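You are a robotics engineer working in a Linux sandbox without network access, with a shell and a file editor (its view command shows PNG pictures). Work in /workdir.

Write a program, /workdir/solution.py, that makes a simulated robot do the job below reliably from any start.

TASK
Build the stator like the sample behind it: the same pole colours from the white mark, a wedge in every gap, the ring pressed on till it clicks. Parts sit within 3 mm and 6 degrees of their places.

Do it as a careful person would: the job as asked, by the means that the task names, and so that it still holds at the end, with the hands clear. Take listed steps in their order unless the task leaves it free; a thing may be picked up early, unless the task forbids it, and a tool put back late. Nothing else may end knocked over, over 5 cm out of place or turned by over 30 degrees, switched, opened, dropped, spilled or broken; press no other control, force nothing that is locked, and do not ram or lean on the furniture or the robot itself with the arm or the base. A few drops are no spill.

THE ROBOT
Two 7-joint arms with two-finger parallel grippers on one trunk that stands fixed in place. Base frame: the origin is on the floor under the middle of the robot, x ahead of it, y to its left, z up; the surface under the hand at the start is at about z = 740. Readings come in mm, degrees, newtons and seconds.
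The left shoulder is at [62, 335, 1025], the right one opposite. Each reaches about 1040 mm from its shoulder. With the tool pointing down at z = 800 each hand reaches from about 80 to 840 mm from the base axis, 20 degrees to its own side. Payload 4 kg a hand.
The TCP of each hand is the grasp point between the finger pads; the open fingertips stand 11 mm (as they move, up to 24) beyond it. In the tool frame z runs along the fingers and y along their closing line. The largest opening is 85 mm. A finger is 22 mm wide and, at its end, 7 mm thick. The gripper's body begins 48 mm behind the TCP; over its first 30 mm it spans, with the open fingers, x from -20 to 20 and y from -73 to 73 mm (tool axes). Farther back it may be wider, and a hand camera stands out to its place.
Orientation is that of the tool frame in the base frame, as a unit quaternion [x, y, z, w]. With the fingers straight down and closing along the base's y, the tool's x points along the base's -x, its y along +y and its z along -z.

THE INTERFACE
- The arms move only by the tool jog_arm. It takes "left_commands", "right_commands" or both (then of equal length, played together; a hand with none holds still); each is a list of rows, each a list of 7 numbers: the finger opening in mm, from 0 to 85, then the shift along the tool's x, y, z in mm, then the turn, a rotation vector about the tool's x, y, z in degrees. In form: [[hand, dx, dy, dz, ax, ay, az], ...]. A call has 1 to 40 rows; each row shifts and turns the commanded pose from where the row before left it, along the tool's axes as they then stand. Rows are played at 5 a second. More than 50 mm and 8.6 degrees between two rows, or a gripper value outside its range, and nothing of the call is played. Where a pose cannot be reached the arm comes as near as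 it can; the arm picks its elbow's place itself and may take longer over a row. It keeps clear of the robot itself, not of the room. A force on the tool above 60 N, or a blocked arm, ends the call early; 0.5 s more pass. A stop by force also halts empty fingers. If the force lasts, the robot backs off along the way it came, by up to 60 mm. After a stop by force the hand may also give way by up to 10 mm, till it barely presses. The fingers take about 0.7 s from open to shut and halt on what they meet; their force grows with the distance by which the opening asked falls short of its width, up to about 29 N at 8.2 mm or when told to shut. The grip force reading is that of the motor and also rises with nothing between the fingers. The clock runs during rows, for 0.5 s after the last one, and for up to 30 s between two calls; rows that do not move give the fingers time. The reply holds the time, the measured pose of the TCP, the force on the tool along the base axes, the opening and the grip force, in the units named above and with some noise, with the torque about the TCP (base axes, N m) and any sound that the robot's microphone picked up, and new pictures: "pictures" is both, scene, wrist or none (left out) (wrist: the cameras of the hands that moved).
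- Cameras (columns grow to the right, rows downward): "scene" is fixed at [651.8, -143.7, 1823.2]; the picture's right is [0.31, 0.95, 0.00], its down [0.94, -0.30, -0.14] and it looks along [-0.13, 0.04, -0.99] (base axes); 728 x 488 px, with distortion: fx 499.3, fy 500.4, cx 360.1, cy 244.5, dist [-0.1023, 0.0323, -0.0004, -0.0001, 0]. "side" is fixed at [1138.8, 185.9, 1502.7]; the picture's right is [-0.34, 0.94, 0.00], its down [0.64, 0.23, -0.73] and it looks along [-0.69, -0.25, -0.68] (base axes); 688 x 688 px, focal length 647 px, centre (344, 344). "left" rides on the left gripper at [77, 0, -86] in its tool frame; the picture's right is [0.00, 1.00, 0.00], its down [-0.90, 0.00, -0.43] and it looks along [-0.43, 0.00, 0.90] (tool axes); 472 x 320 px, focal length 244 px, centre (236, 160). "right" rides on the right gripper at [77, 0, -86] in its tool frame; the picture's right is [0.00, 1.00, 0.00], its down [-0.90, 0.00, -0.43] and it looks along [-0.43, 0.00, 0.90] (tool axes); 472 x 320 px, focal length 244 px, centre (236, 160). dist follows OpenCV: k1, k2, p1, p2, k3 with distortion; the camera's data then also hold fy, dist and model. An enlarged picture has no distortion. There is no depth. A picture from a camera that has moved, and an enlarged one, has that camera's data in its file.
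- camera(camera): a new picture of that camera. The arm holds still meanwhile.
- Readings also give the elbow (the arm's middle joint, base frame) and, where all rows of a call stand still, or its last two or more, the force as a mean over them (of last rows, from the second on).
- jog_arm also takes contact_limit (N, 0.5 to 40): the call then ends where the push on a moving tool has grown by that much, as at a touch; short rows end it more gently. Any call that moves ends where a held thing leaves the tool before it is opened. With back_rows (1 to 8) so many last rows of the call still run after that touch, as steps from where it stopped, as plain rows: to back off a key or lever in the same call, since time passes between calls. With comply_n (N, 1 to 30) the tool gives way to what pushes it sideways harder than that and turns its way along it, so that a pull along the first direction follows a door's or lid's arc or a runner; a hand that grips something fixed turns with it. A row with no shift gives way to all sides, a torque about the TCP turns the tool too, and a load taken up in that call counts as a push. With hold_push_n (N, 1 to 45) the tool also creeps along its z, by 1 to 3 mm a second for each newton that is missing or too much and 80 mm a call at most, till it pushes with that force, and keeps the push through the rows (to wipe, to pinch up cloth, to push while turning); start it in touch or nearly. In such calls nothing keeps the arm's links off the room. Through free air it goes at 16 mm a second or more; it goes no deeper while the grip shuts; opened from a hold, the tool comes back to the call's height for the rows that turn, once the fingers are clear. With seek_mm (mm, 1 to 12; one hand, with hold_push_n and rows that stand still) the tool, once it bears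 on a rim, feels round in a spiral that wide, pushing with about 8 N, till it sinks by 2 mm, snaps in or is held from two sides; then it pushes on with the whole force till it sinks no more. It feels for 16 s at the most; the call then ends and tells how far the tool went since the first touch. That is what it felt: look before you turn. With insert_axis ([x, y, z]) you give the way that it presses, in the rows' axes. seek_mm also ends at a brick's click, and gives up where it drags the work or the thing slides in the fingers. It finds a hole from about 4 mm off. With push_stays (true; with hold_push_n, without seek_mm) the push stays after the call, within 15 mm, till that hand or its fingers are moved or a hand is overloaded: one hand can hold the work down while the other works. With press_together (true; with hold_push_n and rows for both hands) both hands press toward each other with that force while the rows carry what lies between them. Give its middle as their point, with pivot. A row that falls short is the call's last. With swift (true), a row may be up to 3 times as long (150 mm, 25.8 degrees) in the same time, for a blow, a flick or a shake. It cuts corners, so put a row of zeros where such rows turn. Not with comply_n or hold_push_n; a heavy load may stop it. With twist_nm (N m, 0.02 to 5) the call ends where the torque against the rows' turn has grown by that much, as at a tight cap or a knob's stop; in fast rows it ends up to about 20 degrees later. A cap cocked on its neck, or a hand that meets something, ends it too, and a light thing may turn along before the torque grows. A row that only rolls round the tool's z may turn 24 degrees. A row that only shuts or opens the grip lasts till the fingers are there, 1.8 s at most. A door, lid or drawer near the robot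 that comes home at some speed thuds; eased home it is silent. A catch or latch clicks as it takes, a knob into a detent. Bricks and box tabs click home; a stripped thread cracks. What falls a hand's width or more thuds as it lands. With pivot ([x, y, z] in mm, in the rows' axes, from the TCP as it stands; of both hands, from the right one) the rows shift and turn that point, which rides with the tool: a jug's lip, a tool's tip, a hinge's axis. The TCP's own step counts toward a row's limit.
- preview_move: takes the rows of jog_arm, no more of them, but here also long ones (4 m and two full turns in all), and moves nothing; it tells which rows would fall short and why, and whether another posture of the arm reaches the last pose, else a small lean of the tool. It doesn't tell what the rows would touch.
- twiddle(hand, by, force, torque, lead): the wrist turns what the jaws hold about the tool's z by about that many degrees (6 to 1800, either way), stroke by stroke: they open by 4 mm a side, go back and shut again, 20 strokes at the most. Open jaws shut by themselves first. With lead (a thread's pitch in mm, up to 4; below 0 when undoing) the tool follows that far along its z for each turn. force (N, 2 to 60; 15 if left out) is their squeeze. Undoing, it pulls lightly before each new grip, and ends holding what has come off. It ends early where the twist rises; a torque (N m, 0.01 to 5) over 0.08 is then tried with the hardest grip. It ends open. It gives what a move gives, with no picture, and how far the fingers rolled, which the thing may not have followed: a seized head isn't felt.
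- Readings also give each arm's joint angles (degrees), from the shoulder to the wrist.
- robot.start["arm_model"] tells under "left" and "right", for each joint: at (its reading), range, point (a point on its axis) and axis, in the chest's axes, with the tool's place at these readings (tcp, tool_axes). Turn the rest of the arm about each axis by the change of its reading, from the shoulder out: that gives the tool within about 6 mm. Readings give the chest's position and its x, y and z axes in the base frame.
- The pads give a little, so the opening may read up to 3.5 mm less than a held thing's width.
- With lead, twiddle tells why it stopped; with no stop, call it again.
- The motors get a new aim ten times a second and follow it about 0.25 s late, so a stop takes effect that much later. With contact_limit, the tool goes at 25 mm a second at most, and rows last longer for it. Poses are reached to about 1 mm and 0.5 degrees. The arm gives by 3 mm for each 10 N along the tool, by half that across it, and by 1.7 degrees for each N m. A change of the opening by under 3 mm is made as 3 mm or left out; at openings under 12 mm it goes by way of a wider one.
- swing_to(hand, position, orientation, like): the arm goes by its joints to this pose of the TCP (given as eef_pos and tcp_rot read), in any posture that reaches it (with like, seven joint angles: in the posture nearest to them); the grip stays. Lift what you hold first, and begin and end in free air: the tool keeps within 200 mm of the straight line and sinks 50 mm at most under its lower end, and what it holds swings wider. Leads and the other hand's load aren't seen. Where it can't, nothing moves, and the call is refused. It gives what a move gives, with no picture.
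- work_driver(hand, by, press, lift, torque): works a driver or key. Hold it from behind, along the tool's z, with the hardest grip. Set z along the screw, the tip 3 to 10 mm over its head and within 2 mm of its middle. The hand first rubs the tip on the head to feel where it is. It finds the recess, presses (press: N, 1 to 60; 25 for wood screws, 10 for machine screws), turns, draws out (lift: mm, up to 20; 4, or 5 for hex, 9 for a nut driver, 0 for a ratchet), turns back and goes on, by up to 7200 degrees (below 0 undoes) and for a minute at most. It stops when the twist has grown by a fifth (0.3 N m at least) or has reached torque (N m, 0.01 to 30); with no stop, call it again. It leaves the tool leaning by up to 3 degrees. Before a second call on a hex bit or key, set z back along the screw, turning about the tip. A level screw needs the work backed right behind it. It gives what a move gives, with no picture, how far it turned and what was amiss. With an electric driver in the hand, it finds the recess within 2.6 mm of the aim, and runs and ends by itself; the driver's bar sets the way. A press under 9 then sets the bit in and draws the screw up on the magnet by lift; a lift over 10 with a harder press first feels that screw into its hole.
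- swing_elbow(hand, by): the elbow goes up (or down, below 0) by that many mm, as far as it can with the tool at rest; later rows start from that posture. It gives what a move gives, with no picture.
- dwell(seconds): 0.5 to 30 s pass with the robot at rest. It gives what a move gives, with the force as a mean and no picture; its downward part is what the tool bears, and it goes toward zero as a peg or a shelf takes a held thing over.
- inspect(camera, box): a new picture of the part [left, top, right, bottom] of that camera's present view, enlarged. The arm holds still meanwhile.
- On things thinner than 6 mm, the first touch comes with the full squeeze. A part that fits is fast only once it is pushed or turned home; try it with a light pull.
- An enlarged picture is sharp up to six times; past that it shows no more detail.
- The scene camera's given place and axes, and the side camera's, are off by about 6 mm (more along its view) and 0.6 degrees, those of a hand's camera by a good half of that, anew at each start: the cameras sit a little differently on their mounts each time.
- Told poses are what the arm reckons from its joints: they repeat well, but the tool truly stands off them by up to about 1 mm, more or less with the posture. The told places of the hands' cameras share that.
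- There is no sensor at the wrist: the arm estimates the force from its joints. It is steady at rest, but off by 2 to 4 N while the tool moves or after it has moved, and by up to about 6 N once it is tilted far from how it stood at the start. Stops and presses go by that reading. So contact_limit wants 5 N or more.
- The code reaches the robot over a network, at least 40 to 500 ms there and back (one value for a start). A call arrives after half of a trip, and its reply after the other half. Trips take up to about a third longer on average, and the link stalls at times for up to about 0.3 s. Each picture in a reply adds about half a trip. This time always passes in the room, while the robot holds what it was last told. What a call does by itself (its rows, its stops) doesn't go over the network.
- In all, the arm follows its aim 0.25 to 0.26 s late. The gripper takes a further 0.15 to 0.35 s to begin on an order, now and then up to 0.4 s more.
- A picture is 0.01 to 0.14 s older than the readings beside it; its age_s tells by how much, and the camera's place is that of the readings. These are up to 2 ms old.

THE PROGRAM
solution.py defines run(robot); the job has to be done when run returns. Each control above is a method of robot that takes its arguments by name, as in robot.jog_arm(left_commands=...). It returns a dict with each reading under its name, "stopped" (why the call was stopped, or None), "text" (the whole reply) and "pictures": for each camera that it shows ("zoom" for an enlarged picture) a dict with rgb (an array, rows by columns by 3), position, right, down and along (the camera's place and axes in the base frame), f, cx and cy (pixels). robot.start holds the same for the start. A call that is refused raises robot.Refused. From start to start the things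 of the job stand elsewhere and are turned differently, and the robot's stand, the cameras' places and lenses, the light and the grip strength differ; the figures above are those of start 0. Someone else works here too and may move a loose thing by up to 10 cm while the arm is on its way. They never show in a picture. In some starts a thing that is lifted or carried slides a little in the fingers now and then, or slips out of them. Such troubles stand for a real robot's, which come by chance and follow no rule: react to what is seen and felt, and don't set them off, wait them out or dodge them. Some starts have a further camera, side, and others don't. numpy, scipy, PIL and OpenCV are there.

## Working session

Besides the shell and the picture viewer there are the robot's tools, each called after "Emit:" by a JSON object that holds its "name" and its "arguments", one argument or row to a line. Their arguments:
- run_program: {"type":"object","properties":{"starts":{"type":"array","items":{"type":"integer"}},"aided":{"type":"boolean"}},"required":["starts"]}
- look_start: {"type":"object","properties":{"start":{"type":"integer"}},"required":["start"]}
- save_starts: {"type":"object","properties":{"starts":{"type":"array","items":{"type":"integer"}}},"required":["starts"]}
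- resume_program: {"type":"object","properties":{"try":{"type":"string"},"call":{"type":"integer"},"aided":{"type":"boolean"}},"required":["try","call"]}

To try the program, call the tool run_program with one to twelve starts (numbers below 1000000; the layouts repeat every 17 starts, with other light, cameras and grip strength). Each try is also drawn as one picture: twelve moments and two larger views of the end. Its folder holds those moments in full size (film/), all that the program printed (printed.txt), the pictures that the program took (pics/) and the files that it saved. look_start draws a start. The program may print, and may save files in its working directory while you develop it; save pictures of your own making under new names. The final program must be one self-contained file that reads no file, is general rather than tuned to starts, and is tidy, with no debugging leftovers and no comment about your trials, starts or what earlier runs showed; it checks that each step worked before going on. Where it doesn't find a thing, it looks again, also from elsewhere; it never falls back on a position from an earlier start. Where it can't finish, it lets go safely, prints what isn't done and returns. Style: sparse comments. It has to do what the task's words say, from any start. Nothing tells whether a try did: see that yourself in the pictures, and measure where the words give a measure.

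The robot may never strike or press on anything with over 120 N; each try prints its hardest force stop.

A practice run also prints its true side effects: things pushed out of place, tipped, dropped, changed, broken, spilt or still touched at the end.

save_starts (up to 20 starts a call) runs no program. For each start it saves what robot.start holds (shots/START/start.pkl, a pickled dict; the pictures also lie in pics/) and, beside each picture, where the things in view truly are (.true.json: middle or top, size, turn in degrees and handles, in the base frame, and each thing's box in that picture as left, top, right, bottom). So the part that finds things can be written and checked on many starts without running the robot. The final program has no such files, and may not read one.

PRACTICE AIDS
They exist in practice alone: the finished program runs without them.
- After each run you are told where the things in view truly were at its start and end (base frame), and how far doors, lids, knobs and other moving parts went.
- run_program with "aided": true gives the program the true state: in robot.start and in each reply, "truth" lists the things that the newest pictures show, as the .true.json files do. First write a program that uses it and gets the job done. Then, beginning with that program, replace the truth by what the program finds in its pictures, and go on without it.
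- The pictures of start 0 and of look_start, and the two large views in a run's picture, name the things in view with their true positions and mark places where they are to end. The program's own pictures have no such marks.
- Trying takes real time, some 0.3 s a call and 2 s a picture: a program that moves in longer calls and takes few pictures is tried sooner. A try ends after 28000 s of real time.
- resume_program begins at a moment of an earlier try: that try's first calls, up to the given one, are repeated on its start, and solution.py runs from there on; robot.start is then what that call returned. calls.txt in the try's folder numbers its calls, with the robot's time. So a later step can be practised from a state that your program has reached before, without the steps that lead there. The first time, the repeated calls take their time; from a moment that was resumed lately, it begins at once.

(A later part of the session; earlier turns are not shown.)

```bash
cd /workdir && cat src/b_vision.py src/b2_find.py
```

```text
# ---------------------------------------------------------------- pictures

class View:
    def __init__(self, picture, mount=np.eye(4)):
        self.rgb = picture['rgb']
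        self.f, self.centre = picture['f'], np.array([picture['cx'], picture['cy']])
        u, _, v = np.linalg.svd(np.array([picture['right'], picture['down'], picture['along']]).T)
        self.told = frame(picture['position'])
        self.told[:3, :3] = u @ v
        self.T = self.told @ mount
        self.tone = np.sqrt(self.rgb.astype(np.float32))
        self.screens = []     # (shape, pose) of what may stand in the way

    @property
    def eye(self):
        return self.T[:3, 3]

    def project(self, points):
        d = (np.asarray(points, float) - self.eye) @ self.T[:3, :3]
        return self.f * d[..., :2] / np.maximum(d[..., 2:], 1) + self.centre

    def scale(self, points):
        return self.f / np.maximum((np.asarray(points, float) - self.eye) @ self.T[:3, 2], 1)

    def ray(self, uv):
        d = (np.asarray(uv, float) - self.centre) / self.f
        return np.concatenate([d, np.ones_like(d[..., :1])], -1) @ self.T[:3, :3].T

    def ground(self, uv, z):
        d = self.ray(uv)
        return self.eye + d * ((z - self.eye[2]) / d[..., 2:])

    def inside(self, uv, margin=3):
        return ((uv > margin) & (uv < np.array(self.rgb.shape[1::-1]) - margin)).all(-1)

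    def shows(self, points, screens=()):
        seen = self.inside(self.project(points))
        for shape, T in list(screens) + self.screens:
            seen[seen] = ~shape.hides(T, self.eye, points[seen], 0.5)
        return seen

    def edges(self, points, tangents, spread):
        """For each point, the plane through the eye and the nearest picture edge, and that edge's strength."""
        uv, scale = self.project(points), self.scale(points)
        along = unit(self.project(points + tangents) - uv)
        across = along[:, ::-1] * (1, -1)
        sigma = np.maximum(spread * scale, 0.8)
        reach = int(2.5 * sigma.max() + 3)
        k = np.arange(-reach, reach + 0.1, 0.5)
        strip = uv[:, None] + across[:, None] * k[:, None]
        profile = sum(sample(self.tone, strip + along[:, None] * s, cv2.INTER_CUBIC) for s in (-1.5, 0, 1.5)) / 3
        g = 2 * np.linalg.norm(gaussian_filter1d(profile, 1.2, axis=1, order=1), axis=2)
        peak = (g >= np.roll(g, 1, 1)) & (g > np.roll(g, -1, 1))
        peak[:, :2] = peak[:, -2:] = False
        merit = peak * np.minimum(g, 0.5) * np.exp(-0.5 * (k / sigma[:, None]) ** 2)
        rows, i = np.arange(len(uv)), merit.argmax(1).clip(1, len(k) - 2)
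        a, b, c = g[rows, i - 1], g[rows, i], g[rows, i + 1]
        hit = uv + across * (k[i] + (0.25 * (a - c) / (a - 2 * b + c - 1e-9)).clip(-0.5, 0.5))[:, None]
        return unit(np.cross(self.ray(hit), self.ray(hit + along))), np.minimum(b * peak[rows, i] / 0.4, 1)


def sample(image, uv, how=cv2.INTER_LINEAR):
    uv = (uv - 0.5).astype(np.float32)
    flat = uv if uv.ndim == 3 else uv[:, None]
    out = cv2.remap(image, flat[..., 0], flat[..., 1], how, borderMode=cv2.BORDER_REPLICATE)
    return out if uv.ndim == 3 else out[:, 0]


def nudge(x):
    return frame(x[:3], x[3:])


def fit(shape, T, views, loose, spreads, loose_mount=None, screens=(), axes=None):
    """Moves T, in its own or the given axes and as far as `loose` allows, till the shape's edges lie on those in the views.

    With loose_mount the camera's mounting is solved too. Returns the pose, the share of edges met and the mount."""
    start, axes = T, T if axes is None else axes
    inner = inv(axes) @ T
    prior = np.r_[loose, [1e-6] * 6 if loose_mount is None else loose_mount].astype(float) ** -2
    x = np.zeros(12)
    base = [inv(v.told) @ v.T for v in views]
    for spread in spreads:
        found = []
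        for v in views:
            points, tangents = carry(T, shape.points), shape.tangents @ T[:3, :3].T
            seen = shape.facing(T, v.eye)
            seen[seen] = v.shows(points[seen], screens)
            if seen.sum() < 12:
                return start, 0.0, base[0]
            normals, strength = v.edges(points[seen], tangents[seen], spread)
            found.append((carry(inner, shape.points[seen]), normals @ v.T[:3, :3], strength))
        for _ in range(3):
            rows, errors, strengths = [], [], []
            for v, (local, normals, strength) in zip(views, found):
                to_eye = inv(v.T) @ T @ inv(inner)
                seen, own = carry(to_eye, local), normals @ to_eye[:3, :3]
                errors.append((normals * seen).sum(1))
                rows.append(np.hstack([own, np.radians(np.cross(local, own)), -normals, -np.radians(np.cross(seen, normals))]))
                strengths.append(strength)
            J, r, s = np.vstack(rows), np.concatenate(errors), np.concatenate(strengths)
            w = s / (1 + (2 * r / spread) ** 2) / (1.5 * spread + 0.5) ** 2
            x -= np.linalg.solve(J.T @ (J * w[:, None]) + np.diag(prior), J.T @ (w * r) + prior * x)
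            T = axes @ nudge(x[:6]) @ inner
            for v, mount in zip(views, base):
                v.T = v.told @ mount @ nudge(x[6:])
    tolerance = max(0.45, spreads[-1], 0.9 / views[0].scale(T[:3, 3]))
    return T, float(np.mean(s * (abs(r) < tolerance))), base[0] @ nudge(x[6:])


# ---------------------------------------------------------------- finding things

COLOURS = ('red', 'yellow', 'blue')
TINTS = {'red': (0, 14, 0.42), 'yellow': (50, 14, 0.55), 'blue': (226, 22, 0.4), 'copper': (18, 15, 0.38),
         'wedge': (87, 27, 0.135), 'lit wedge': (60, 10, 0.19), 'plate': (150, 24, 0.2), 'far blue': (250, 36, 0.24)}      # hue, range, least saturation


def shape_of(kind):
    return {'wedge': WEDGE, 'ring': RING}.get(kind, POLE)


def height_of(kind):
    return shape_of(kind).corners[:, 2].max()


def rests(kind):
    """Bearings of the sides on which a part can lie, the handiest first."""
    return (119.8, 30.6, 0) if kind == 'wedge' else (90, 180, 0, 36)


def balanced_hsv(rgb):
    image = cv2.GaussianBlur(rgb.astype(np.float32) / 255, (0, 0), 0.7)
    grey = np.ones(3, np.float32)
    for most in (0.22, 0.12):
        hsv = cv2.cvtColor(image / grey, cv2.COLOR_RGB2HSV)
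        plain = image[(hsv[..., 1] < most) & (hsv[..., 2] > 0.25) & (hsv[..., 2] < 0.92)]
        if len(plain) > 0.08 * hsv[..., 0].size:
            grey = np.median(plain / plain.mean(1, keepdims=True), 0)
    return cv2.cvtColor(image / grey, cv2.COLOR_RGB2HSV)


def tint(hsv, name, ease=1.0):
    hue, span, least = TINTS[name]
    return (((span - abs(wrap(hsv[..., 0] - hue))) / 6 + 0.5).clip(0, 1)
            * ((hsv[..., 1] / (least * ease) - 1) / 0.4 + 0.5).clip(0, 1) * (hsv[..., 2] > 0.05)).astype(np.float32)


def disc(radius):
    n = int(np.ceil(radius))
    return (np.hypot(*np.mgrid[-n:n + 1, -n:n + 1]) <= radius).astype(np.uint8)


def band_mean(image, inner, outer):
    n = int(np.ceil(outer))
    r = np.hypot(*np.mgrid[-n:n + 1, -n:n + 1])
    kernel = ((r >= inner) & (r <= outer)).astype(np.float32)
    return cv2.filter2D(image.astype(np.float32), -1, kernel / kernel.sum())


def colour_mask(view, kind, scale):
    hsv = balanced_hsv(view.rgb)
    bright = hsv[..., 2] / np.median(hsv[..., 2])
    if kind == 'ring':
        return np.interp(bright, [0.35, 0.5], [1, 0]).astype(np.float32)
    if kind == 'wedge':
        lit = tint(hsv, 'lit wedge') * (hsv[..., 1] < 0.45) * (hsv[..., 2] > 0.6)
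        return np.maximum(tint(hsv, kind, np.interp(bright, [0.9, 1.25], [1.05, 0.72])), lit)
    mask = tint(hsv, kind, np.interp(hsv[..., 2], [0.85, 1], [1, 0.5]))
    beside = cv2.dilate(mask, disc(5 * scale))
    return cv2.morphologyEx(np.maximum(mask, tint(hsv, 'copper') * beside), cv2.MORPH_CLOSE, disc(1.2 * scale))


class Stencil:
    """Where a view shows a part's colour, at about a pixel a millimetre, to lay outlines on."""

    def __init__(self, view, kind, near, alike=()):
        self.view, self.shape = view, shape_of(kind)
        scale = float(view.scale(near))
        self.k = min(1.0, (0.6 if kind == 'ring' else 1.2) / scale)
        self.mask = cv2.resize(colour_mask(view, kind, scale), None, fx=self.k, fy=self.k, interpolation=cv2.INTER_AREA)
        self.halo = disc(5 * scale * self.k)
        self.open = np.ones_like(self.mask)
        for solid in (carry(T, s) for shape, T in view.screens for s in shape.solids):
            if np.linalg.norm(solid.mean(0) - view.eye) < np.linalg.norm(near - view.eye):
                self.fill(self.open, solid, 0)
        for solid in (carry(T, s) for T in alike for s in self.shape.solids):
            self.fill(self.open, solid, 0)
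        self.mask *= self.open

    def fill(self, image, points, value):
        uv = (self.view.project(points) * self.k - 0.5).clip(-2000, 2000)
        cv2.fillConvexPoly(image, cv2.convexHull((uv * 16).astype(np.int32)), value, shift=4)

    def outline(self, T):
        image = np.zeros_like(self.mask)
        side = (self.view.eye - T[:3, 3]) @ T[:3, 0]
        for solid, coloured in zip(self.shape.solids, self.shape.coloured):
            if coloured or side * np.sign(solid[0, 0]) > POLE_T / 2:
                self.fill(image, carry(T, solid), float(coloured))
        return image

    def overlap(self, T):
        body = self.outline(T)
        around = cv2.dilate(body, self.halo) - body
        counted = max((body * self.open).sum(), 0.4 * body.sum())
        return (body * self.mask).sum() / (counted + (around * self.mask).sum() + 20)

    def slide(self, T, radius):
        """The best overlap to be had by shifting T over the table, and that pose."""
        body = self.outline(T)
        around = cv2.dilate(body, self.halo) - body
        x, y, w, h = cv2.boundingRect((around + body).astype(np.uint8))
        if w == 0:
            return 0.0, T
        middle = self.shape.centre(T)
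        n = int(radius * self.view.scale(middle) * self.k) + 1
        inner, outer, counted = (cv2.matchTemplate(np.pad(image, n)[y:y + h + 2 * n, x:x + w + 2 * n], t[y:y + h, x:x + w], cv2.TM_CCORR)
                                 for image, t in ((self.mask, body), (self.mask, around), (self.open, body)))
        merit = inner / (np.maximum(counted, 0.7 * body.sum()) + outer + 20)
        row, col = np.unravel_index(merit.argmax(), merit.shape)
        there = self.view.ground(self.view.project(middle) + (np.array([col, row]) - n) / self.k, middle[2])
        return float(merit.max()), shifted(T, there - middle)


def first(pair):
    return pair[0]


def overlap(stencils, T):
    return sum(s.overlap(T) for s in stencils) / len(stencils)


def climb(stencils, T, axes, moves, sizes):
    """Improves the overlap by trying the moves, given in the frame `axes`, at shrinking sizes."""
    best = overlap(stencils, T)
    for size in sizes:
        steps = [axes @ nudge(s * size * np.array(m, float)) @ inv(axes) for m in moves for s in (1, -1)]
        for _ in range(6):
            before = best
            for step in steps:
                if (merit := overlap(stencils, step @ T)) > best:
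                    best, T = merit, step @ T
            if best == before:
                break
    return T


def attitudes(kind):
    """The ways in which a loose part may stand, lie or lean."""
    if kind == 'ring':
        return [np.eye(4)] + [frame(turn=heading(float(a)) * tilt) for tilt in (12, 26) for a in range(0, 360, 45)]
    return [spin(yaw) for yaw in range(0, 360, 12)] + [lying(roll, yaw) for roll in rests(kind) for yaw in range(0, 360, 15)]


def unlike(shape, A, B):
    """Distance and angle between two poses, but for turns that leave the outline much the same."""
    if shape is RING:
        angle = np.degrees(np.arccos(min(1.0, A[:3, 2] @ B[:3, 2]))) * 3
    else:
        turns = [np.eye(4), shape.turnover] + [spin(180), shape.turnover @ spin(180)] * (shape is POLE)
        angle = min(gap(A @ turn, B)[1] for turn in turns)
    return np.linalg.norm(shape.centre(A) - shape.centre(B)), angle


def fit_resting(shape, T, views, spreads):
    """A fit that leaves the part resting as it does."""
    return fit(shape, T, views, [2, 2, 0.8, 0.1, 0.1, 3.5], spreads, axes=frame(shape.centre(T)))[:2]


def find_part(views, kind, near, radius, floor, alike=()):
    """The pose of a loose part near a place, its merit, and its lead over any other attitude.

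    From one view the part is taken to rest on the floor; from several it may be anywhere."""
    shape, moves = shape_of(kind), np.diag([1, 1, 1, 2.5, 2.5, 2.5])
    stencils = [Stencil(v, kind, near, alike) for v in views]
    trials = [stencils[-1].slide(shape.placed(T, near, floor), radius) for T in attitudes(kind)]
    if max(trials, key=first)[0] < 0.35:
        return None, 0.0, 0.0
    trials = [stencils[-1].slide(T, 8) for _, T in sorted(trials, key=first, reverse=True)[:60]]
    if len(views) > 1:
        lifts = np.arange(-20, 90, 8.0)
        trials = [max(((overlap(stencils, Q), Q) for Q in along_ray(views[-1], shape, T, lifts)), key=first) for _, T in trials]
    picked, results = [], []
    for _, T in sorted(trials, key=first, reverse=True):
        if len(picked) < 7 and all(far > 20 or angle > 35 for far, angle in (unlike(shape, T, other) for other in picked)):
            picked.append(T)
    for T in picked:
        if len(views) == 1:
            T = climb(stencils, T, frame(shape.centre(T)), moves[[0, 1, 5]], (1.5, 0.7))
            T, share = fit_resting(shape, T, views, [1.5, 1, 0.6, 0.4])
        else:
            T = climb(stencils, T, frame(shape.centre(T)), moves, (4, 2, 1))
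            T, share, _ = fit(shape, T, views, [2, 2, 2, 4, 4, 4], [2, 1.4, 1, 0.6, 0.4], axes=frame(shape.centre(T)))
        results.append(((2 * overlap(stencils, T) + share) / 3, T if shape is RING else shape.end_up(T)))
    print('    found', [(round(float(m), 2), round(tilt_of(T))) for m, T in results])  #D
    merit, T = max(results, key=first)
    rivals = [m for m, other in results if unlike(shape, T, other)[1] > 25 and unlike(shape, T, other)[0] < 25]
    if upright(T) and abs(shape.foot(T) - floor) < 4:
        T = fit_resting(shape, shape.placed(spin(yaw_of(T)), shape.centre(T), floor), views, [1, 0.6, 0.4])[0]
    return T, merit, merit - max(rivals, default=0)


def along_ray(view, shape, T, lifts):
    middle = shape.centre(T)
    return [shifted(T, view.ground(view.project(middle), middle[2] + lift) - middle) for lift in lifts]


def tail_evidence(view, P):
    """Near 1 if a pole's narrow tail and wide shoe show as they should at P, near -1 if swapped, 0 if the view cannot tell."""
    facing = unit(carry(inv(P), view.eye) - POLE.middle)[0]
    T = P if facing > 0 else P @ spin(180)
    points = carry(T, [(POLE_T / 2 + 0.3, y, z) for y in np.arange(-16.5, 17) for z in np.arange(2.0, 65, 2)])
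    (by_tail, tail), (by_shoe, shoe) = ([CORE.hides(Q, view.eye, points, m) for m in (0.8, -0.8)] for Q in (T, T @ spin(180)))
    regions = np.array([~by_tail & ~by_shoe, tail & shoe, ~by_tail & shoe]) & view.shows(points)
    if abs(facing) < 0.35 or regions.sum(1).min() < 30:
        return 0.0
    tone = sample(view.tone, view.project(points))
    flange, steel, strip = (np.median(tone[r] / (tone[r].mean(1, keepdims=True) + 0.1), 0) for r in regions)
    bare = (strip - steel) @ (flange - steel) / (np.sum((flange - steel) ** 2) + 1e-3)
    return float(np.sign(facing) * np.clip(2 * bare - 1, -1, 1))


def find_held(view, kind, P, hand, alike=()):
    """The pose of a part that the hand took at P and that may have slid since, and its merit."""
    shape, pads = shape_of(kind), hand @ frame((0, 0, 15))
    stencil = None if kind == 'ring' else Stencil(view, kind, carry(hand, (0, 0, 60)), alike)
    moves = [(1, 0, 0, 0, 0, 0), (0, 0, 1, 0, 0, 0), (0, 0, 0, 0, 1, 0), (1, 0, 0, 0, -1, 0), (1, 0, -1, 0, 0, 0), (0, 0.4, 0, 0, 0, 0)]
    edges = shape.facing(P, view.eye).sum()

    def refined(T, wide):
        if wide:
            T = climb([stencil], T, pads, moves, (2, 1)) if stencil else T
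            T = fit(shape, T, [view], [4] * 6, [2, 1.2] if stencil else [6, 4, 3])[0]
        T, share, _ = fit(shape, T, [view], [2] * 6, [2, 1.2, 0.8, 0.5, 0.35])
        share *= min(1, shape.facing(T, view.eye).sum() / edges + 0.1)
        return ((share + stencil.overlap(T)) / 2 if stencil else share) - 0.004 * sum(gap(P, T)), T

    results = [refined(P, False)]
    for slides in ([(0, 0, 0)], [(0, 0, -10), (0, 0, 10), (-5, 0, 0), (5, 0, 0), (0, 6, 0), (0, 0, -20), (0, 0, 20)]):
        if max(results, key=first)[0] < (0.8 if stencil else 0.6):
            results += [refined(pads @ frame((x, 0, z), (0, turn, 0)) @ inv(pads) @ P, True) for x, z, turn in slides]
    print('    held', [(round(float(m), 2), *np.round(gap(P, T), 1).tolist()) for m, T in results])  #D
    merit, T = max(results, key=first)
    return T, merit


def seek(shape, view, poses, radius, step=2.0):
    """The pose, shifted over the table, at which most of the shape's edges meet edges in the view."""
    tone = cv2.GaussianBlur(view.tone, (0, 0), max(0.8, 0.6 * step * float(view.scale(poses[0][:3, 3]))))
    gx, gy = (cv2.Sobel(tone, -1, *d) / 8 for d in ((1, 0), (0, 1)))
    tensor = np.dstack([(gx * gx).sum(2), (gx * gy).sum(2), (gy * gy).sum(2)])
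    full = np.percentile(np.sqrt(tensor[..., 0] + tensor[..., 2]), 92)
    line = np.arange(-radius, radius + 0.1, step)
    shifts = np.array([(x, y, 0) for x in line for y in line if np.hypot(x, y) <= radius])
    results = []
    for T in poses:
        points = carry(T, shape.points[::2])
        seen = ~shape.hides(T, view.eye, points)
        points = points[seen]
        u, v = unit(view.project(points + shape.tangents[::2][seen] @ T[:3, :3].T) - view.project(points)).T
        uv = view.project(points + shifts[:, None])
        xx, xy, yy = np.moveaxis(sample(tensor, uv), 2, 0)
        across = np.sqrt(abs(v * v * xx - 2 * u * v * xy + u * u * yy))
        along = np.sqrt(abs(u * u * xx + 2 * u * v * xy + v * v * yy))
        merit = (((across - 1.5 * along) / full).clip(0, 1) * view.inside(uv)).mean(1)
        results.append((merit.max(), shifted(T, shifts[merit.argmax()])))
    return max(results, key=first)[1]


def find_housing(views, guess):
    """The housing's pose, the share of its edges met, and the camera's mounting that makes the views agree."""
    rows, places = [np.diag([0.02, 0.02, 0.5, 0.15, 0.15, 0.15])], [np.r_[guess[:3, 3] * (0.02, 0.02, 0.5), 0, 0, 0]]
    good = []
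    for view in views:
        T = seek(HOUSING, view, [guess @ spin(a) for a in (-6, -3, 0, 3, 6)], 36)
        T, share, _ = fit(HOUSING, T, [view], [3, 3, 4, 0.1, 0.1, 3], [3, 2, 1.2, 0.8, 0.5])
        print('   view', show(T), round(share, 2))  #D
        if share > 0.55:
            good.append((view, T))
            rows.append(np.hstack([np.eye(3), -view.T[:3, :3]]))
            places.append(T[:3, 3])
    if len(good) < 3:
        return guess, 0.0, np.eye(4)
    x = np.linalg.lstsq(np.vstack(rows), np.concatenate(places), rcond=None)[0]
    for view, _ in good:
        view.T = view.T @ frame(x[3:])
    T = guess @ spin(np.median([yaw_of(inv(guess) @ T) for _, T in good]))
    T[:3, 3] = x[:3]
    return fit(HOUSING, T, [v for v, _ in good], [3, 3, 1, 0.1, 0.1, 1], [2, 1.2, 0.8, 0.5, 0.4], [3, 3, 3, 0.4, 0.4, 0.4])


def find_ring(view, near, radius, z, tabs=True):
    T = seek(RING, view, [frame((near[0], near[1], z))], radius)
    T, share, _ = fit(RING, T, [view], [3, 3, 1, 0.1, 0.1, 0.1], [3, 2, 1.2, 0.8])
    return turn_ring(view, T) if tabs else (T, share)


def turn_ring(view, T):
    """Turns the ring's pose till its tabs are where the view shows them."""
    value = view.tone.mean(2)
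    black, light = (np.median(sample(value, view.project(carry(T, circle(r, h))))) for r, h in ((TAB_R, RING_H), (45, 0)))
    dark = ((black + 0.4 * (light - black) - value) / (0.25 * (light - black) + 1e-3)).clip(-1, 1)

    def cover(solids, pose):
        image = np.zeros(value.shape, np.uint8)
        for solid in solids:
            cv2.fillConvexPoly(image, cv2.convexHull((view.project(carry(pose, solid)) * 16 - 8).astype(np.int32)), 1, shift=4)
        return image > 0

    dark[cover(RING.solids[:-2], T)] = 0
    for shape, pose in view.screens[:1]:
        dark[cover(shape.solids, pose)] = 0
    yaw = max(np.arange(0, 180, 1.5), key=lambda a: dark[cover(RING.solids[-2:], T @ spin(a))].sum())
    return fit(RING, T @ spin(yaw), [view], [1, 1, 1, 0.1, 0.1, 2], [1.2, 0.8, 0.5])[:2]


def find_mark(view, centre, rim, angles):
    """Which of the bearings has the white mark on the wall under the rim; None if none shows it."""
    value, results = view.tone.mean(2), [(0.0, None)]
    heights = rim - np.arange(14.0, 28.0, 2)
    for angle in angles:
        spot = heading(angle) * HOUSING_R + (centre[0], centre[1], rim - 20)
        if unit(view.eye - spot) @ heading(angle) > 0.2 and view.shows(spot[None])[0]:
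            wall = heading(angle + np.array([-7.5, -6, -2, 0, 2, 6, 7.5]))[:, None] * (HOUSING_R + 0.5)
            level = np.median(sample(value, view.project(wall + heights[:, None] * UP + (centre[0], centre[1], 0))), 1)
            results.append((level[2:5].min() / max(level[:2].mean(), level[5:].mean()) - 1, angle))
    contrast, angle = max(results, key=first)
    return angle if contrast > 0.15 else None


def pole_colours(view, centre, rim, angles):
    """How much of each colour shows on the pole tops at the bearings."""
    hsv = balanced_hsv(view.rgb)
    top = np.array([(POLE_R + x, y, POLE_H - CORE_TOP - 0.5) for x in (-11, -1.5, 0, 1.5, 11) for y in range(-12, 13, 3)])
    uv = view.project([carry(spin(a, (centre[0], centre[1], rim)), top) for a in angles])
    return np.stack([sample(tint(hsv, c, np.interp(hsv[..., 2], [0.85, 1], [1, 0.6])), uv).mean(1) for c in COLOURS], 1)


class Overview:
    """The work area as the scene camera shows it, redrawn from straight above."""
    CELL = 2.5
    X, Y = np.meshgrid(np.arange(250, 1150, CELL), np.arange(-750, 700, CELL), indexing='ij')

    def __init__(self, picture):
        lens = np.array([[picture['f'], 0, picture['cx'] - 0.5], [0, picture.get('fy', picture['f']), picture['cy'] - 0.5], [0, 0, 1]])
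        ideal = lens.copy()
        ideal[1, 1] = picture['f']
        self.view = View(dict(picture, rgb=cv2.undistort(picture['rgb'], lens, picture.get('dist', np.zeros(5)), None, ideal)))
        self.hsv = balanced_hsv(self.view.rgb)
        self.grey = (self.hsv[..., 1] < 0.13) & (self.hsv[..., 2] > 0.15)

    def colour(self, kind):
        return tint(self.hsv, 'far blue' if kind == 'blue' else kind)

    def plan(self, image, z):
        uv = self.view.project(np.dstack([self.X, self.Y, np.full_like(self.X, z)]))
        return sample(image.astype(np.float32), uv), self.view.inside(uv)

    def band(self, image, z, inner, outer):
        """The mean of the image between two distances from each place at height z."""
        values, seen = self.plan(image, z)
        total, share = (band_mean(m, inner / self.CELL, outer / self.CELL) for m in (values * seen, seen))
        return total / np.maximum(share, 0.3)

    def off(self, place):
        return np.hypot(self.X - place[0], self.Y - place[1])

    def peak(self, merit, least):
        merit = merit * (np.hypot(self.X, abs(self.Y) - 330) < 1050)
        i = np.unravel_index(merit.argmax(), merit.shape)
        return np.array([self.X[i], self.Y[i]]) if merit[i] > least else None

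    def housing(self):
        green = tint(self.hsv, 'plate')
        z = TABLE_Z + 20
        place = self.peak(np.minimum(self.band(green, z, 0, 50), 1.5 * self.band(green, z, 85, 110)) - 2 * self.band(green, z, 140, 170), 0.2)
        if place is None:
            return None
        return seek(HOUSING, self.view, [spin(a, (*place, TABLE_Z + RIM)) for a in range(-30, 30, 6)], 24)

    def sample_stator(self, housing):
        z = TABLE_Z + RIM + 10
        masks = [self.colour(c) for c in COLOURS]
        merit = np.sort([self.band(m, z, 34, 60) for m in masks], 0)[:2].sum(0) - 0.3 * self.band(sum(masks), z, 0, 25)
        return self.peak(merit * (self.off(housing) > 150), 0.2)

    def ring(self, others):
        value, z = np.sqrt(self.hsv[..., 2]), TABLE_Z + RING_H
        merit = 1 - self.band(value, z, 66, 77) / (np.minimum(self.band(value, z, 30, 54), self.band(value, z, 90, 104)) + 1e-3)
        merit *= (self.band(self.grey, z, 90, 130) > 0.3) & self.plan(value, z)[1]
        for place in others:
            merit *= self.off(place) > 130
        return self.peak(merit, 0.15)

    def parts(self, kind, housing, sample_place):
        """Places of compact spots of the part's colour, the clearest first."""
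        if kind == 'ring':
            return [place for place in [self.ring([housing, sample_place])] if place is not None]
        mask, z = self.colour(kind), TABLE_Z + 35
        fine = self.band(mask, z, 0, 6)
        steps = (heading(np.arange(0, 180, 15.0))[:, :2] * 36 / self.CELL).round().astype(int)
        streak = np.max([np.minimum(np.roll(fine, s, (0, 1)), np.roll(fine, -s, (0, 1))) for s in steps], 0)
        merit = self.band(mask, z, 0, 14) - self.band(mask, z, 32, 44) - 0.7 * streak
        merit *= (self.band(self.grey, z, 28, 70) / 0.55).clip(0, 1) ** 2
        merit *= (self.off(housing) > 85) & (self.off(sample_place) > np.where(self.X > sample_place[0] - 30, 200, 105))
        places = []
        while len(places) < 9 and (place := self.peak(merit, 0.22)) is not None:
            places.append(place)
            merit *= self.off(place) > 36
        return places
```

```bash
cd /workdir && cat src/c_arm.py src/dbg.py src/d_plan.py src/x_resume.py
```

```text
# ---------------------------------------------------------------- arms

FLIP = np.diag([-1.0, 1.0, -1.0, 1.0])
LENS = frame((77, 0, -86), (0, -25.5, 0)) @ spin(90)      # hand camera in the tool frame
UPPER_ARM, FOREARM, WRIST, REACH = 421.0, 315.0, 309.5, 727.0
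HOME_JOINTS = [-50.0, 13.0, 0.0, 105.0, 0.0, 63.0, 85.0]


def tool(p, yaw, pitch=0.0):
    """Tool pointing down; at yaw 0 its camera is on the robot's side, and pitch swings the camera up."""
    return spin(yaw, p) @ FLIP @ frame(turn=(0, pitch, 0))


def yaw_and_lean(T):
    axis = np.cross(-UP, T[:3, 2])
    lean = unit(axis) * np.degrees(np.arctan2(np.linalg.norm(axis), -T[2, 2]))
    return yaw_of(frame(turn=-lean) @ T @ FLIP), lean


class Arm:
    def __init__(self, robot, side):
        self.robot, self.side = robot, side
        self.sign = 1 if side == 'left' else -1
        self.shoulder = np.array(robot.start['chest position']) + robot.start['arm_model'][side]['point'][1]
        self.mount = np.eye(4)
        self.home = tool((300, 630 * self.sign, 980), 150 * self.sign)
        self.opening = 85.0
        self.heard = []
        self.load = None
        self.read(robot.start)
        self.resync()

    def read(self, reply):
        self.reply = reply
        self.pose = frame(reply[self.side + '_eef_pos'], Rotation.from_quat(reply[self.side + '_tcp_rot']).as_rotvec(degrees=True))
        self.force = np.array(reply[self.side + '_contact_force'])
        self.width = reply[self.side + '_grip_width']
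        self.heard += [line for line in reply['text'].split('\n') if line.startswith('heard')]

    def resync(self):
        """Takes the pose read for the one commanded."""
        rough = self.sign * (165 - self.reply[self.side + '_joint angles'][6]) + bearing(self.wrist(self.pose))
        self.aim, self.yaw = self.pose, rough + wrap(yaw_and_lean(self.pose)[0] - rough)

    def wrist(self, T):
        return carry(T, (0, 0, -WRIST)) - self.shoulder

    def forearm(self, T):
        """Its direction with the elbow up."""
        wrist = self.wrist(T)
        far, out = np.linalg.norm(wrist), unit(wrist)
        along = min(FOREARM, (FOREARM ** 2 - UPPER_ARM ** 2 + far ** 2) / (2 * far))
        return (out * along - unit(UP - out * out[2]) * np.sqrt(max(FOREARM ** 2 - along ** 2, 0))) / FOREARM

    def twist(self, T):
        """How far the last joint stands from the middle of its range."""
        x, y, _ = self.forearm(T) @ T[:3, :3]
        return wrap(np.degrees(np.arctan2(-y, -x)) - self.sign * 165)

    def wound(self, T):
        """The tool's yaw within the wrist's range."""
        rough = self.sign * 165 + bearing(self.wrist(T)) + self.twist(T)
        return rough + wrap(yaw_and_lean(T)[0] - rough)

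    def strain(self, T):
        """How ill a pose suits the arm; infinite out of its range."""
        if T[2, 2] > -0.55 or (far := np.linalg.norm(self.wrist(T))) > REACH:
            return np.inf
        forearm, twist = self.forearm(T), abs(self.twist(T))
        bend = unit(self.wrist(T)[:2]) @ (forearm[:2] * -T[2, 2] + T[:2, 2] * forearm[2])
        if twist > 160 or bend < 0.1 or forearm @ T[:3, 2] < -0.4:
            return np.inf
        return (max(0, far - 690) / 20) ** 2 + (max(0, twist - 115) / 20) ** 2 + (max(0, 0.35 - bend) / 0.15) ** 2 + (tilt_of(T) / 20) ** 2

    def unwind(self):
        """At home, swings the arm into its usual posture if the shoulder is wound over."""
        joints = self.reply[self.side + '_joint angles']
        if joints[1] < 0 or abs(joints[0]) > 100:
            try:
                self.read(self.robot.swing_to(hand=self.side, position=self.home[:3, 3].tolist(), like=HOME_JOINTS,
                                              orientation=Rotation.from_matrix(self.home[:3, :3]).as_quat().tolist()))
            except self.robot.Refused:
                print('   unwind refused')  #D
                return
            print('   unwound', joints, self.reply[self.side + '_joint angles'])  #D
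            self.resync()

    def can(self, *targets):
        rows = [[float(v) for v in row] for row, _, _ in self.rows(targets, 300, 45)]
        try:
            text = self.robot.preview_move(**{self.side + '_commands': rows})['text']
            if 'short' in text: print('   preview', text[:200], self.reply[self.side + '_joint angles'])  #D
            return 'short' not in text
        except self.robot.Refused:
            return True

    def reachable(self, T):
        """T, drawn level towards the shoulder till it lies within reach."""
        wrist = self.wrist(T)
        over = np.hypot(*wrist[:2]) - np.sqrt((REACH + 3) ** 2 - wrist[2] ** 2)
        return shifted(T, -heading(bearing(wrist)) * max(over, 0))

    def rows(self, targets, step, turn, start=None):
        rows, here, yaw = [], self.aim if start is None else start, self.yaw
        for target in targets:
            lean, (end_yaw, end_lean) = yaw_and_lean(here)[1], yaw_and_lean(target)
            end_yaw = yaw + wrap(end_yaw - yaw) if abs(wrap(end_yaw - yaw)) < 10 and abs(self.twist(target)) > 160 else self.wound(target)
            p, way = here[:3, 3], target[:3, 3] - here[:3, 3]
            angle = np.hypot(end_yaw - yaw, np.linalg.norm(end_lean - lean))
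            n = int(np.ceil(max(np.linalg.norm(way) / step, angle / turn, 1e-6)))
            for t in np.arange(1, n + 1) / n:
                y = yaw + t * (end_yaw - yaw)
                there = frame(p + t * way, lean + t * (end_lean - lean)) @ spin(y) @ FLIP
                change = inv(here) @ there
                rows.append(([self.opening, *change[:3, 3], *turn_of(change)], there, y))
                here = there
            yaw = end_yaw
        return rows

    def jog(self, rows, **options):
        self.read(self.robot.jog_arm(**{self.side + '_commands': [[float(v) for v in r] for r in rows]}, **options))
        return not self.reply['stopped'] and 'short by' not in self.reply['text']

    def still(self, n):
        return [[self.opening] + [0] * 6] * n

    def move(self, *targets, opening=None, step=45.0, turn=7.5, rest=0, **options):
        """Goes through the targets; False if the arm stopped or fell short on the way."""
        if opening is not None:
            self.opening = opening
        plan = self.rows(targets, step, turn)
        for first in range(0, len(plan), 36):
            part = plan[first:first + 36]
            last = first + 36 >= len(plan)
            if not self.jog([row for row, _, _ in part] + self.still(rest * last), **options):
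                self.resync()
                return False
            _, self.aim, self.yaw = part[-1]
        return True

    def rise(self, height):
        """Goes straight up into free air, where the pose read is the one commanded."""
        self.move(self.reachable(raised(self.aim, height)), step=15, rest=2)
        self.resync()

    def grip(self, opening, rest=3):
        self.opening = opening
        self.jog(self.still(rest))
        return self.width

    def release(self, opening):
        self.load = None
        self.grip(opening)
        self.rise(30)

    def look(self, points, margin):
        """A picture of the hand camera, enlarged to the given points."""
        wide = View(self.robot.start['pictures'][self.side])
        wide.T = self.pose @ LENS @ self.mount
        uv, size = wide.project(points), np.array(wide.rgb.shape[1::-1])
        pad = margin * wide.scale(points).max()
        low, high = (uv.min(0) - pad).clip(0, size), (uv.max(0) + pad).clip(0, size)
        half = size / 2 * np.clip(((high - low) / size).max(), 1 / 6, 1)
        middle = ((low + high) / 2).clip(half, size - half)
        reply = self.robot.inspect(camera=self.side, box=[int(round(v)) for v in (*(middle - half), *(middle + half))])
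        self.truth = reply.get('truth', [])  #D
        view = View(reply['pictures']['zoom'])
        view.told = shifted(view.told, (self.pose - view.told @ inv(LENS))[:3, 3])     # tied to the tool's own reading
        view.T = view.told @ self.mount
        view.truth = dict(truth=self.truth, width=self.width, load=self.load and (self.load.kind, self.load.hold))  #D
        view.screens = [(hand_shape(self.width), self.pose)]
        return view


DBG = [0]
out = print
def print(*a):
    with open('log.txt', 'a') as f: out(*a, file=f)
def draw(view, items, name):
    im = cv2.resize(view.rgb[:, :, ::-1], None, fx=2, fy=2, interpolation=cv2.INTER_CUBIC)
    for shape, T in items:
        P = carry(T, shape.points)
        seen = view.shows(P, [i for i in items if i[1] is not T]) & shape.facing(T, view.eye)
        for u in view.project(P[seen]) * 2 - .5:
            cv2.circle(im, tuple((u * 8).astype(int).tolist()), 7, (255, 0, 255) if shape is WEDGE else (0, 255, 0), -1, cv2.LINE_AA, 3)
    DBG[0] += 1
    cv2.imwrite(f'd{DBG[0]:03d}_{name}.jpg', im)
    import pickle; pickle.dump((view.rgb, view.f, view.centre, view.told, view.T, [T for _, T in view.screens], [T for _, T in items], getattr(view, 'truth', None)), open(f'd{DBG[0]:03d}_{name}.pkl', 'wb'))
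    print('      ->', DBG[0], name)
def show(T): return np.r_[T[:3, 3], turn_of(T)].round(2).tolist()
def said(A): return [l for l in A.reply['text'].split('\n') if not any(k in l for k in ('eef_pos','tcp_rot','contact_force','moment','grip_','joint ang','elbow','chest','time_s','allow a turn','mean force','truth'))]
def error(arm, kind, P):
    T = [t for t in getattr(arm, 'truth', []) if kind in t['name']]
    if not T: return ''
    c = carry(P, (0, 0, {'wedge': 26, 'ring': 15.5}.get(kind, 33)))
    if tilt_of(P) > 20: c = (carry(P, shape_of(kind).corners).max(0) + carry(P, shape_of(kind).corners).min(0)) / 2
    t = min(T, key=lambda t: np.linalg.norm(t['centre'] - c))
    return 'ERR %s %.0f tilt %s' % ((c - t['centre']).round(1).tolist(), wrap(yaw_of(P) - t['yaw']), t.get('tilt'))


# ---------------------------------------------------------------- planning

class Grip:
    """A tool pose in a part's frame, and the part's width between the fingers."""

    def __init__(self, T, width, spare, cost):
        self.T, self.width, self.opening, self.cost = T, width, min(width + spare, 85), cost


def seating_grips(kind):
    """The ways to hold an upright part that let it be put in its seat."""
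    if kind == 'ring':
        ways = [((s * TAB_R, 0, TAB_TOP - 9.5), 90, TAB_T, 16, 1.0) for s in (1, -1)]
        ways += [((s * (TAB_R + 2.5), 0, TAB_TOP - 15), 0, TAB_W, 14, 0.0) for s in (1, -1)]
    elif kind == 'wedge':
        ways = [((1.45, -3.3 * s, WEDGE_H - 15), 30 * s, 23.2, 15, 0.0) for s in (1, -1)]
        ways += [((0, 0, WEDGE_H - 15), 90, WEDGE_L, 14, 1.5)]
    else:
        ways = [((0, 0, POLE_H - 11.3), 90, POLE_T, 18, 0.0)]
    return [Grip(tool(tip + UP * 11 * abs(np.sin(np.radians(pitch))), yaw + flip, pitch) @ frame((0, 0, -fingertip(width))),
                 width, spare, cost + (min(pitch, 0) / 25) ** 2)
            for tip, yaw, width, spare, cost in ways for flip in (0, 180) for pitch in (0, 8, -8, 16, -16, 24, -24, 32, -32, 40)]


def free_grips(kind, P, floor):
    """The ways to take a part from above, however it stands or lies."""
    if kind == 'ring':
        return seating_grips(kind)
    shape, found = shape_of(kind), []
    pinches = [(60.2, 0), (-60.2, 0), (0, 1), (30.6, 2), (-30.6, 2)] if kind == 'wedge' else [(90, 0), (0, 0.5)]
    for axis, cost in [(heading(a), cost) for a, cost in pinches] + [(UP, 1)]:
        y, span = P[:3, :3] @ axis, shape.corners @ axis
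        width, middle = np.ptp(span), shape.middle + axis * ((span.max() + span.min()) / 2 - shape.middle @ axis)
        if abs(y[2]) > 0.65:
            continue
        for flip, pitch, depth in itertools.product((1, -1), range(-55, 56, 11), (10, -2)):
            T, down = np.eye(4), unit(y * y[2] - UP)
            T[:3, :3] = np.array([np.cross(y, down) * flip, y * flip, down]).T
            T = T @ frame(turn=(0, pitch, 0))
            T[:3, 3] = carry(P, middle - UP * 12 * (T[:3, 2] @ P[:3, 2])) + T[:3, 2] * (depth - fingertip(width))
            sunk = max(0, max(floor, shape.foot(P) - 3) + 1.5 - carry(T, hand_points(width + 7))[:, 2].min())
            T = shifted(T, down * sunk / down[2])
            pinched = carry(inv(T) @ P, shape.points)
            pinched = pinched[(abs(pinched[:, 0]) < 11) & (pinched[:, 2] < fingertip(width)), 1]
            if len(pinched) and np.ptp(pinched) > width - 3:
                found.append(Grip(inv(P) @ T, width, 14, cost + (depth < 0) * 4 + 20 * y[2] ** 2))
    return found


@functools.cache
def hand_points(opening):
    """Points over the outside of the fingers, the gripper, its camera and the wrist."""
    w, tip = opening / 2, fingertip(opening)
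    boxes = [((-11, 0, 11), (s * w, s * (w + 7.5)), (tip, tip - 12, tip - 24)) for s in (1, -1)]
    boxes += [((-14, 14), (s * w, s * (w + 12), s * (w + 22)), (tip - 26, -25)) for s in (1, -1)]
    boxes += [((-38, -20, 20, 38), range(-73, 74, 18), (-48, -85)), ((45, 60, 80, 103), (-24, 0, 24), (-63, -90, -112))]
    return np.vstack([np.stack(np.meshgrid(*box), -1).reshape(-1, 3) for box in boxes] + [circle(45, z, 45) for z in range(-120, -300, -35)])


def clearance(points, posts, floor):
    """The least distance of the points from the floor and from posts (x, y, radius, top)."""
    posts = np.reshape(posts, (-1, 4))
    beside = np.linalg.norm(points[:, None, :2] - posts[:, :2], axis=2) - posts[:, 2]
    return min(np.maximum(beside, points[:, 2:] - posts[:, 3]).min(initial=np.inf), points[:, 2].min() - floor)


def crowding(T, opening, posts, bodies, floor):
    points = carry(T, hand_points(opening))
    room = clearance(points, posts, -np.inf)
    fixed = min([shape.distance(pose, points) for shape, pose in bodies] + [np.inf])
    if room < -4 or fixed < 0 or points[:, 2].min() < floor:
        return np.inf
    return (max(0, 7 - min(room, fixed + 3)) / 3) ** 2


def viewpoints(arm, target, distance, posts):
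    """Tool poses that aim the hand camera at the target: (strain, pose, bearing of the eye, slant)."""
    axis = heading(bearing(arm.shoulder - target) + 90)
    found = []
    for lean in range(-16, 50, 8):
        for yaw in range(0, 360, 15):
            T = frame(turn=axis * lean) @ tool((0, 0, 0), yaw)
            eye = T @ LENS
            T = shifted(T, target - eye[:3, 2] * distance - eye[:3, 3])
            strain = arm.strain(T)
            if strain < np.inf and clearance(carry(T, hand_points(85)), posts, SAFE_Z) > 10:
                found.append((strain, T, bearing(-eye[:3, 2]), tilt_of(eye)))
    return found


def resumed(robot, folder, n, seated):
    import pickle
    first_reply = pickle.load(open(f'/workdir/shots/{n}/start.pkl', 'rb'))
    for k in ('arm_model', 'pictures'):
        if not robot.start.get(k): robot.start[k] = first_reply[k]
    st = pickle.load(open(f'/workdir/runs/{folder}/state{seated}.pkl', 'rb'))
    job = Job(robot)
    mount, housing = st.pop('mount'), st.pop('housing')
    for a in job.arms:
        a.mount = mount[a.side]; job.housing[a] = housing[a.side]
    job.__dict__.update(st)
    return job
```

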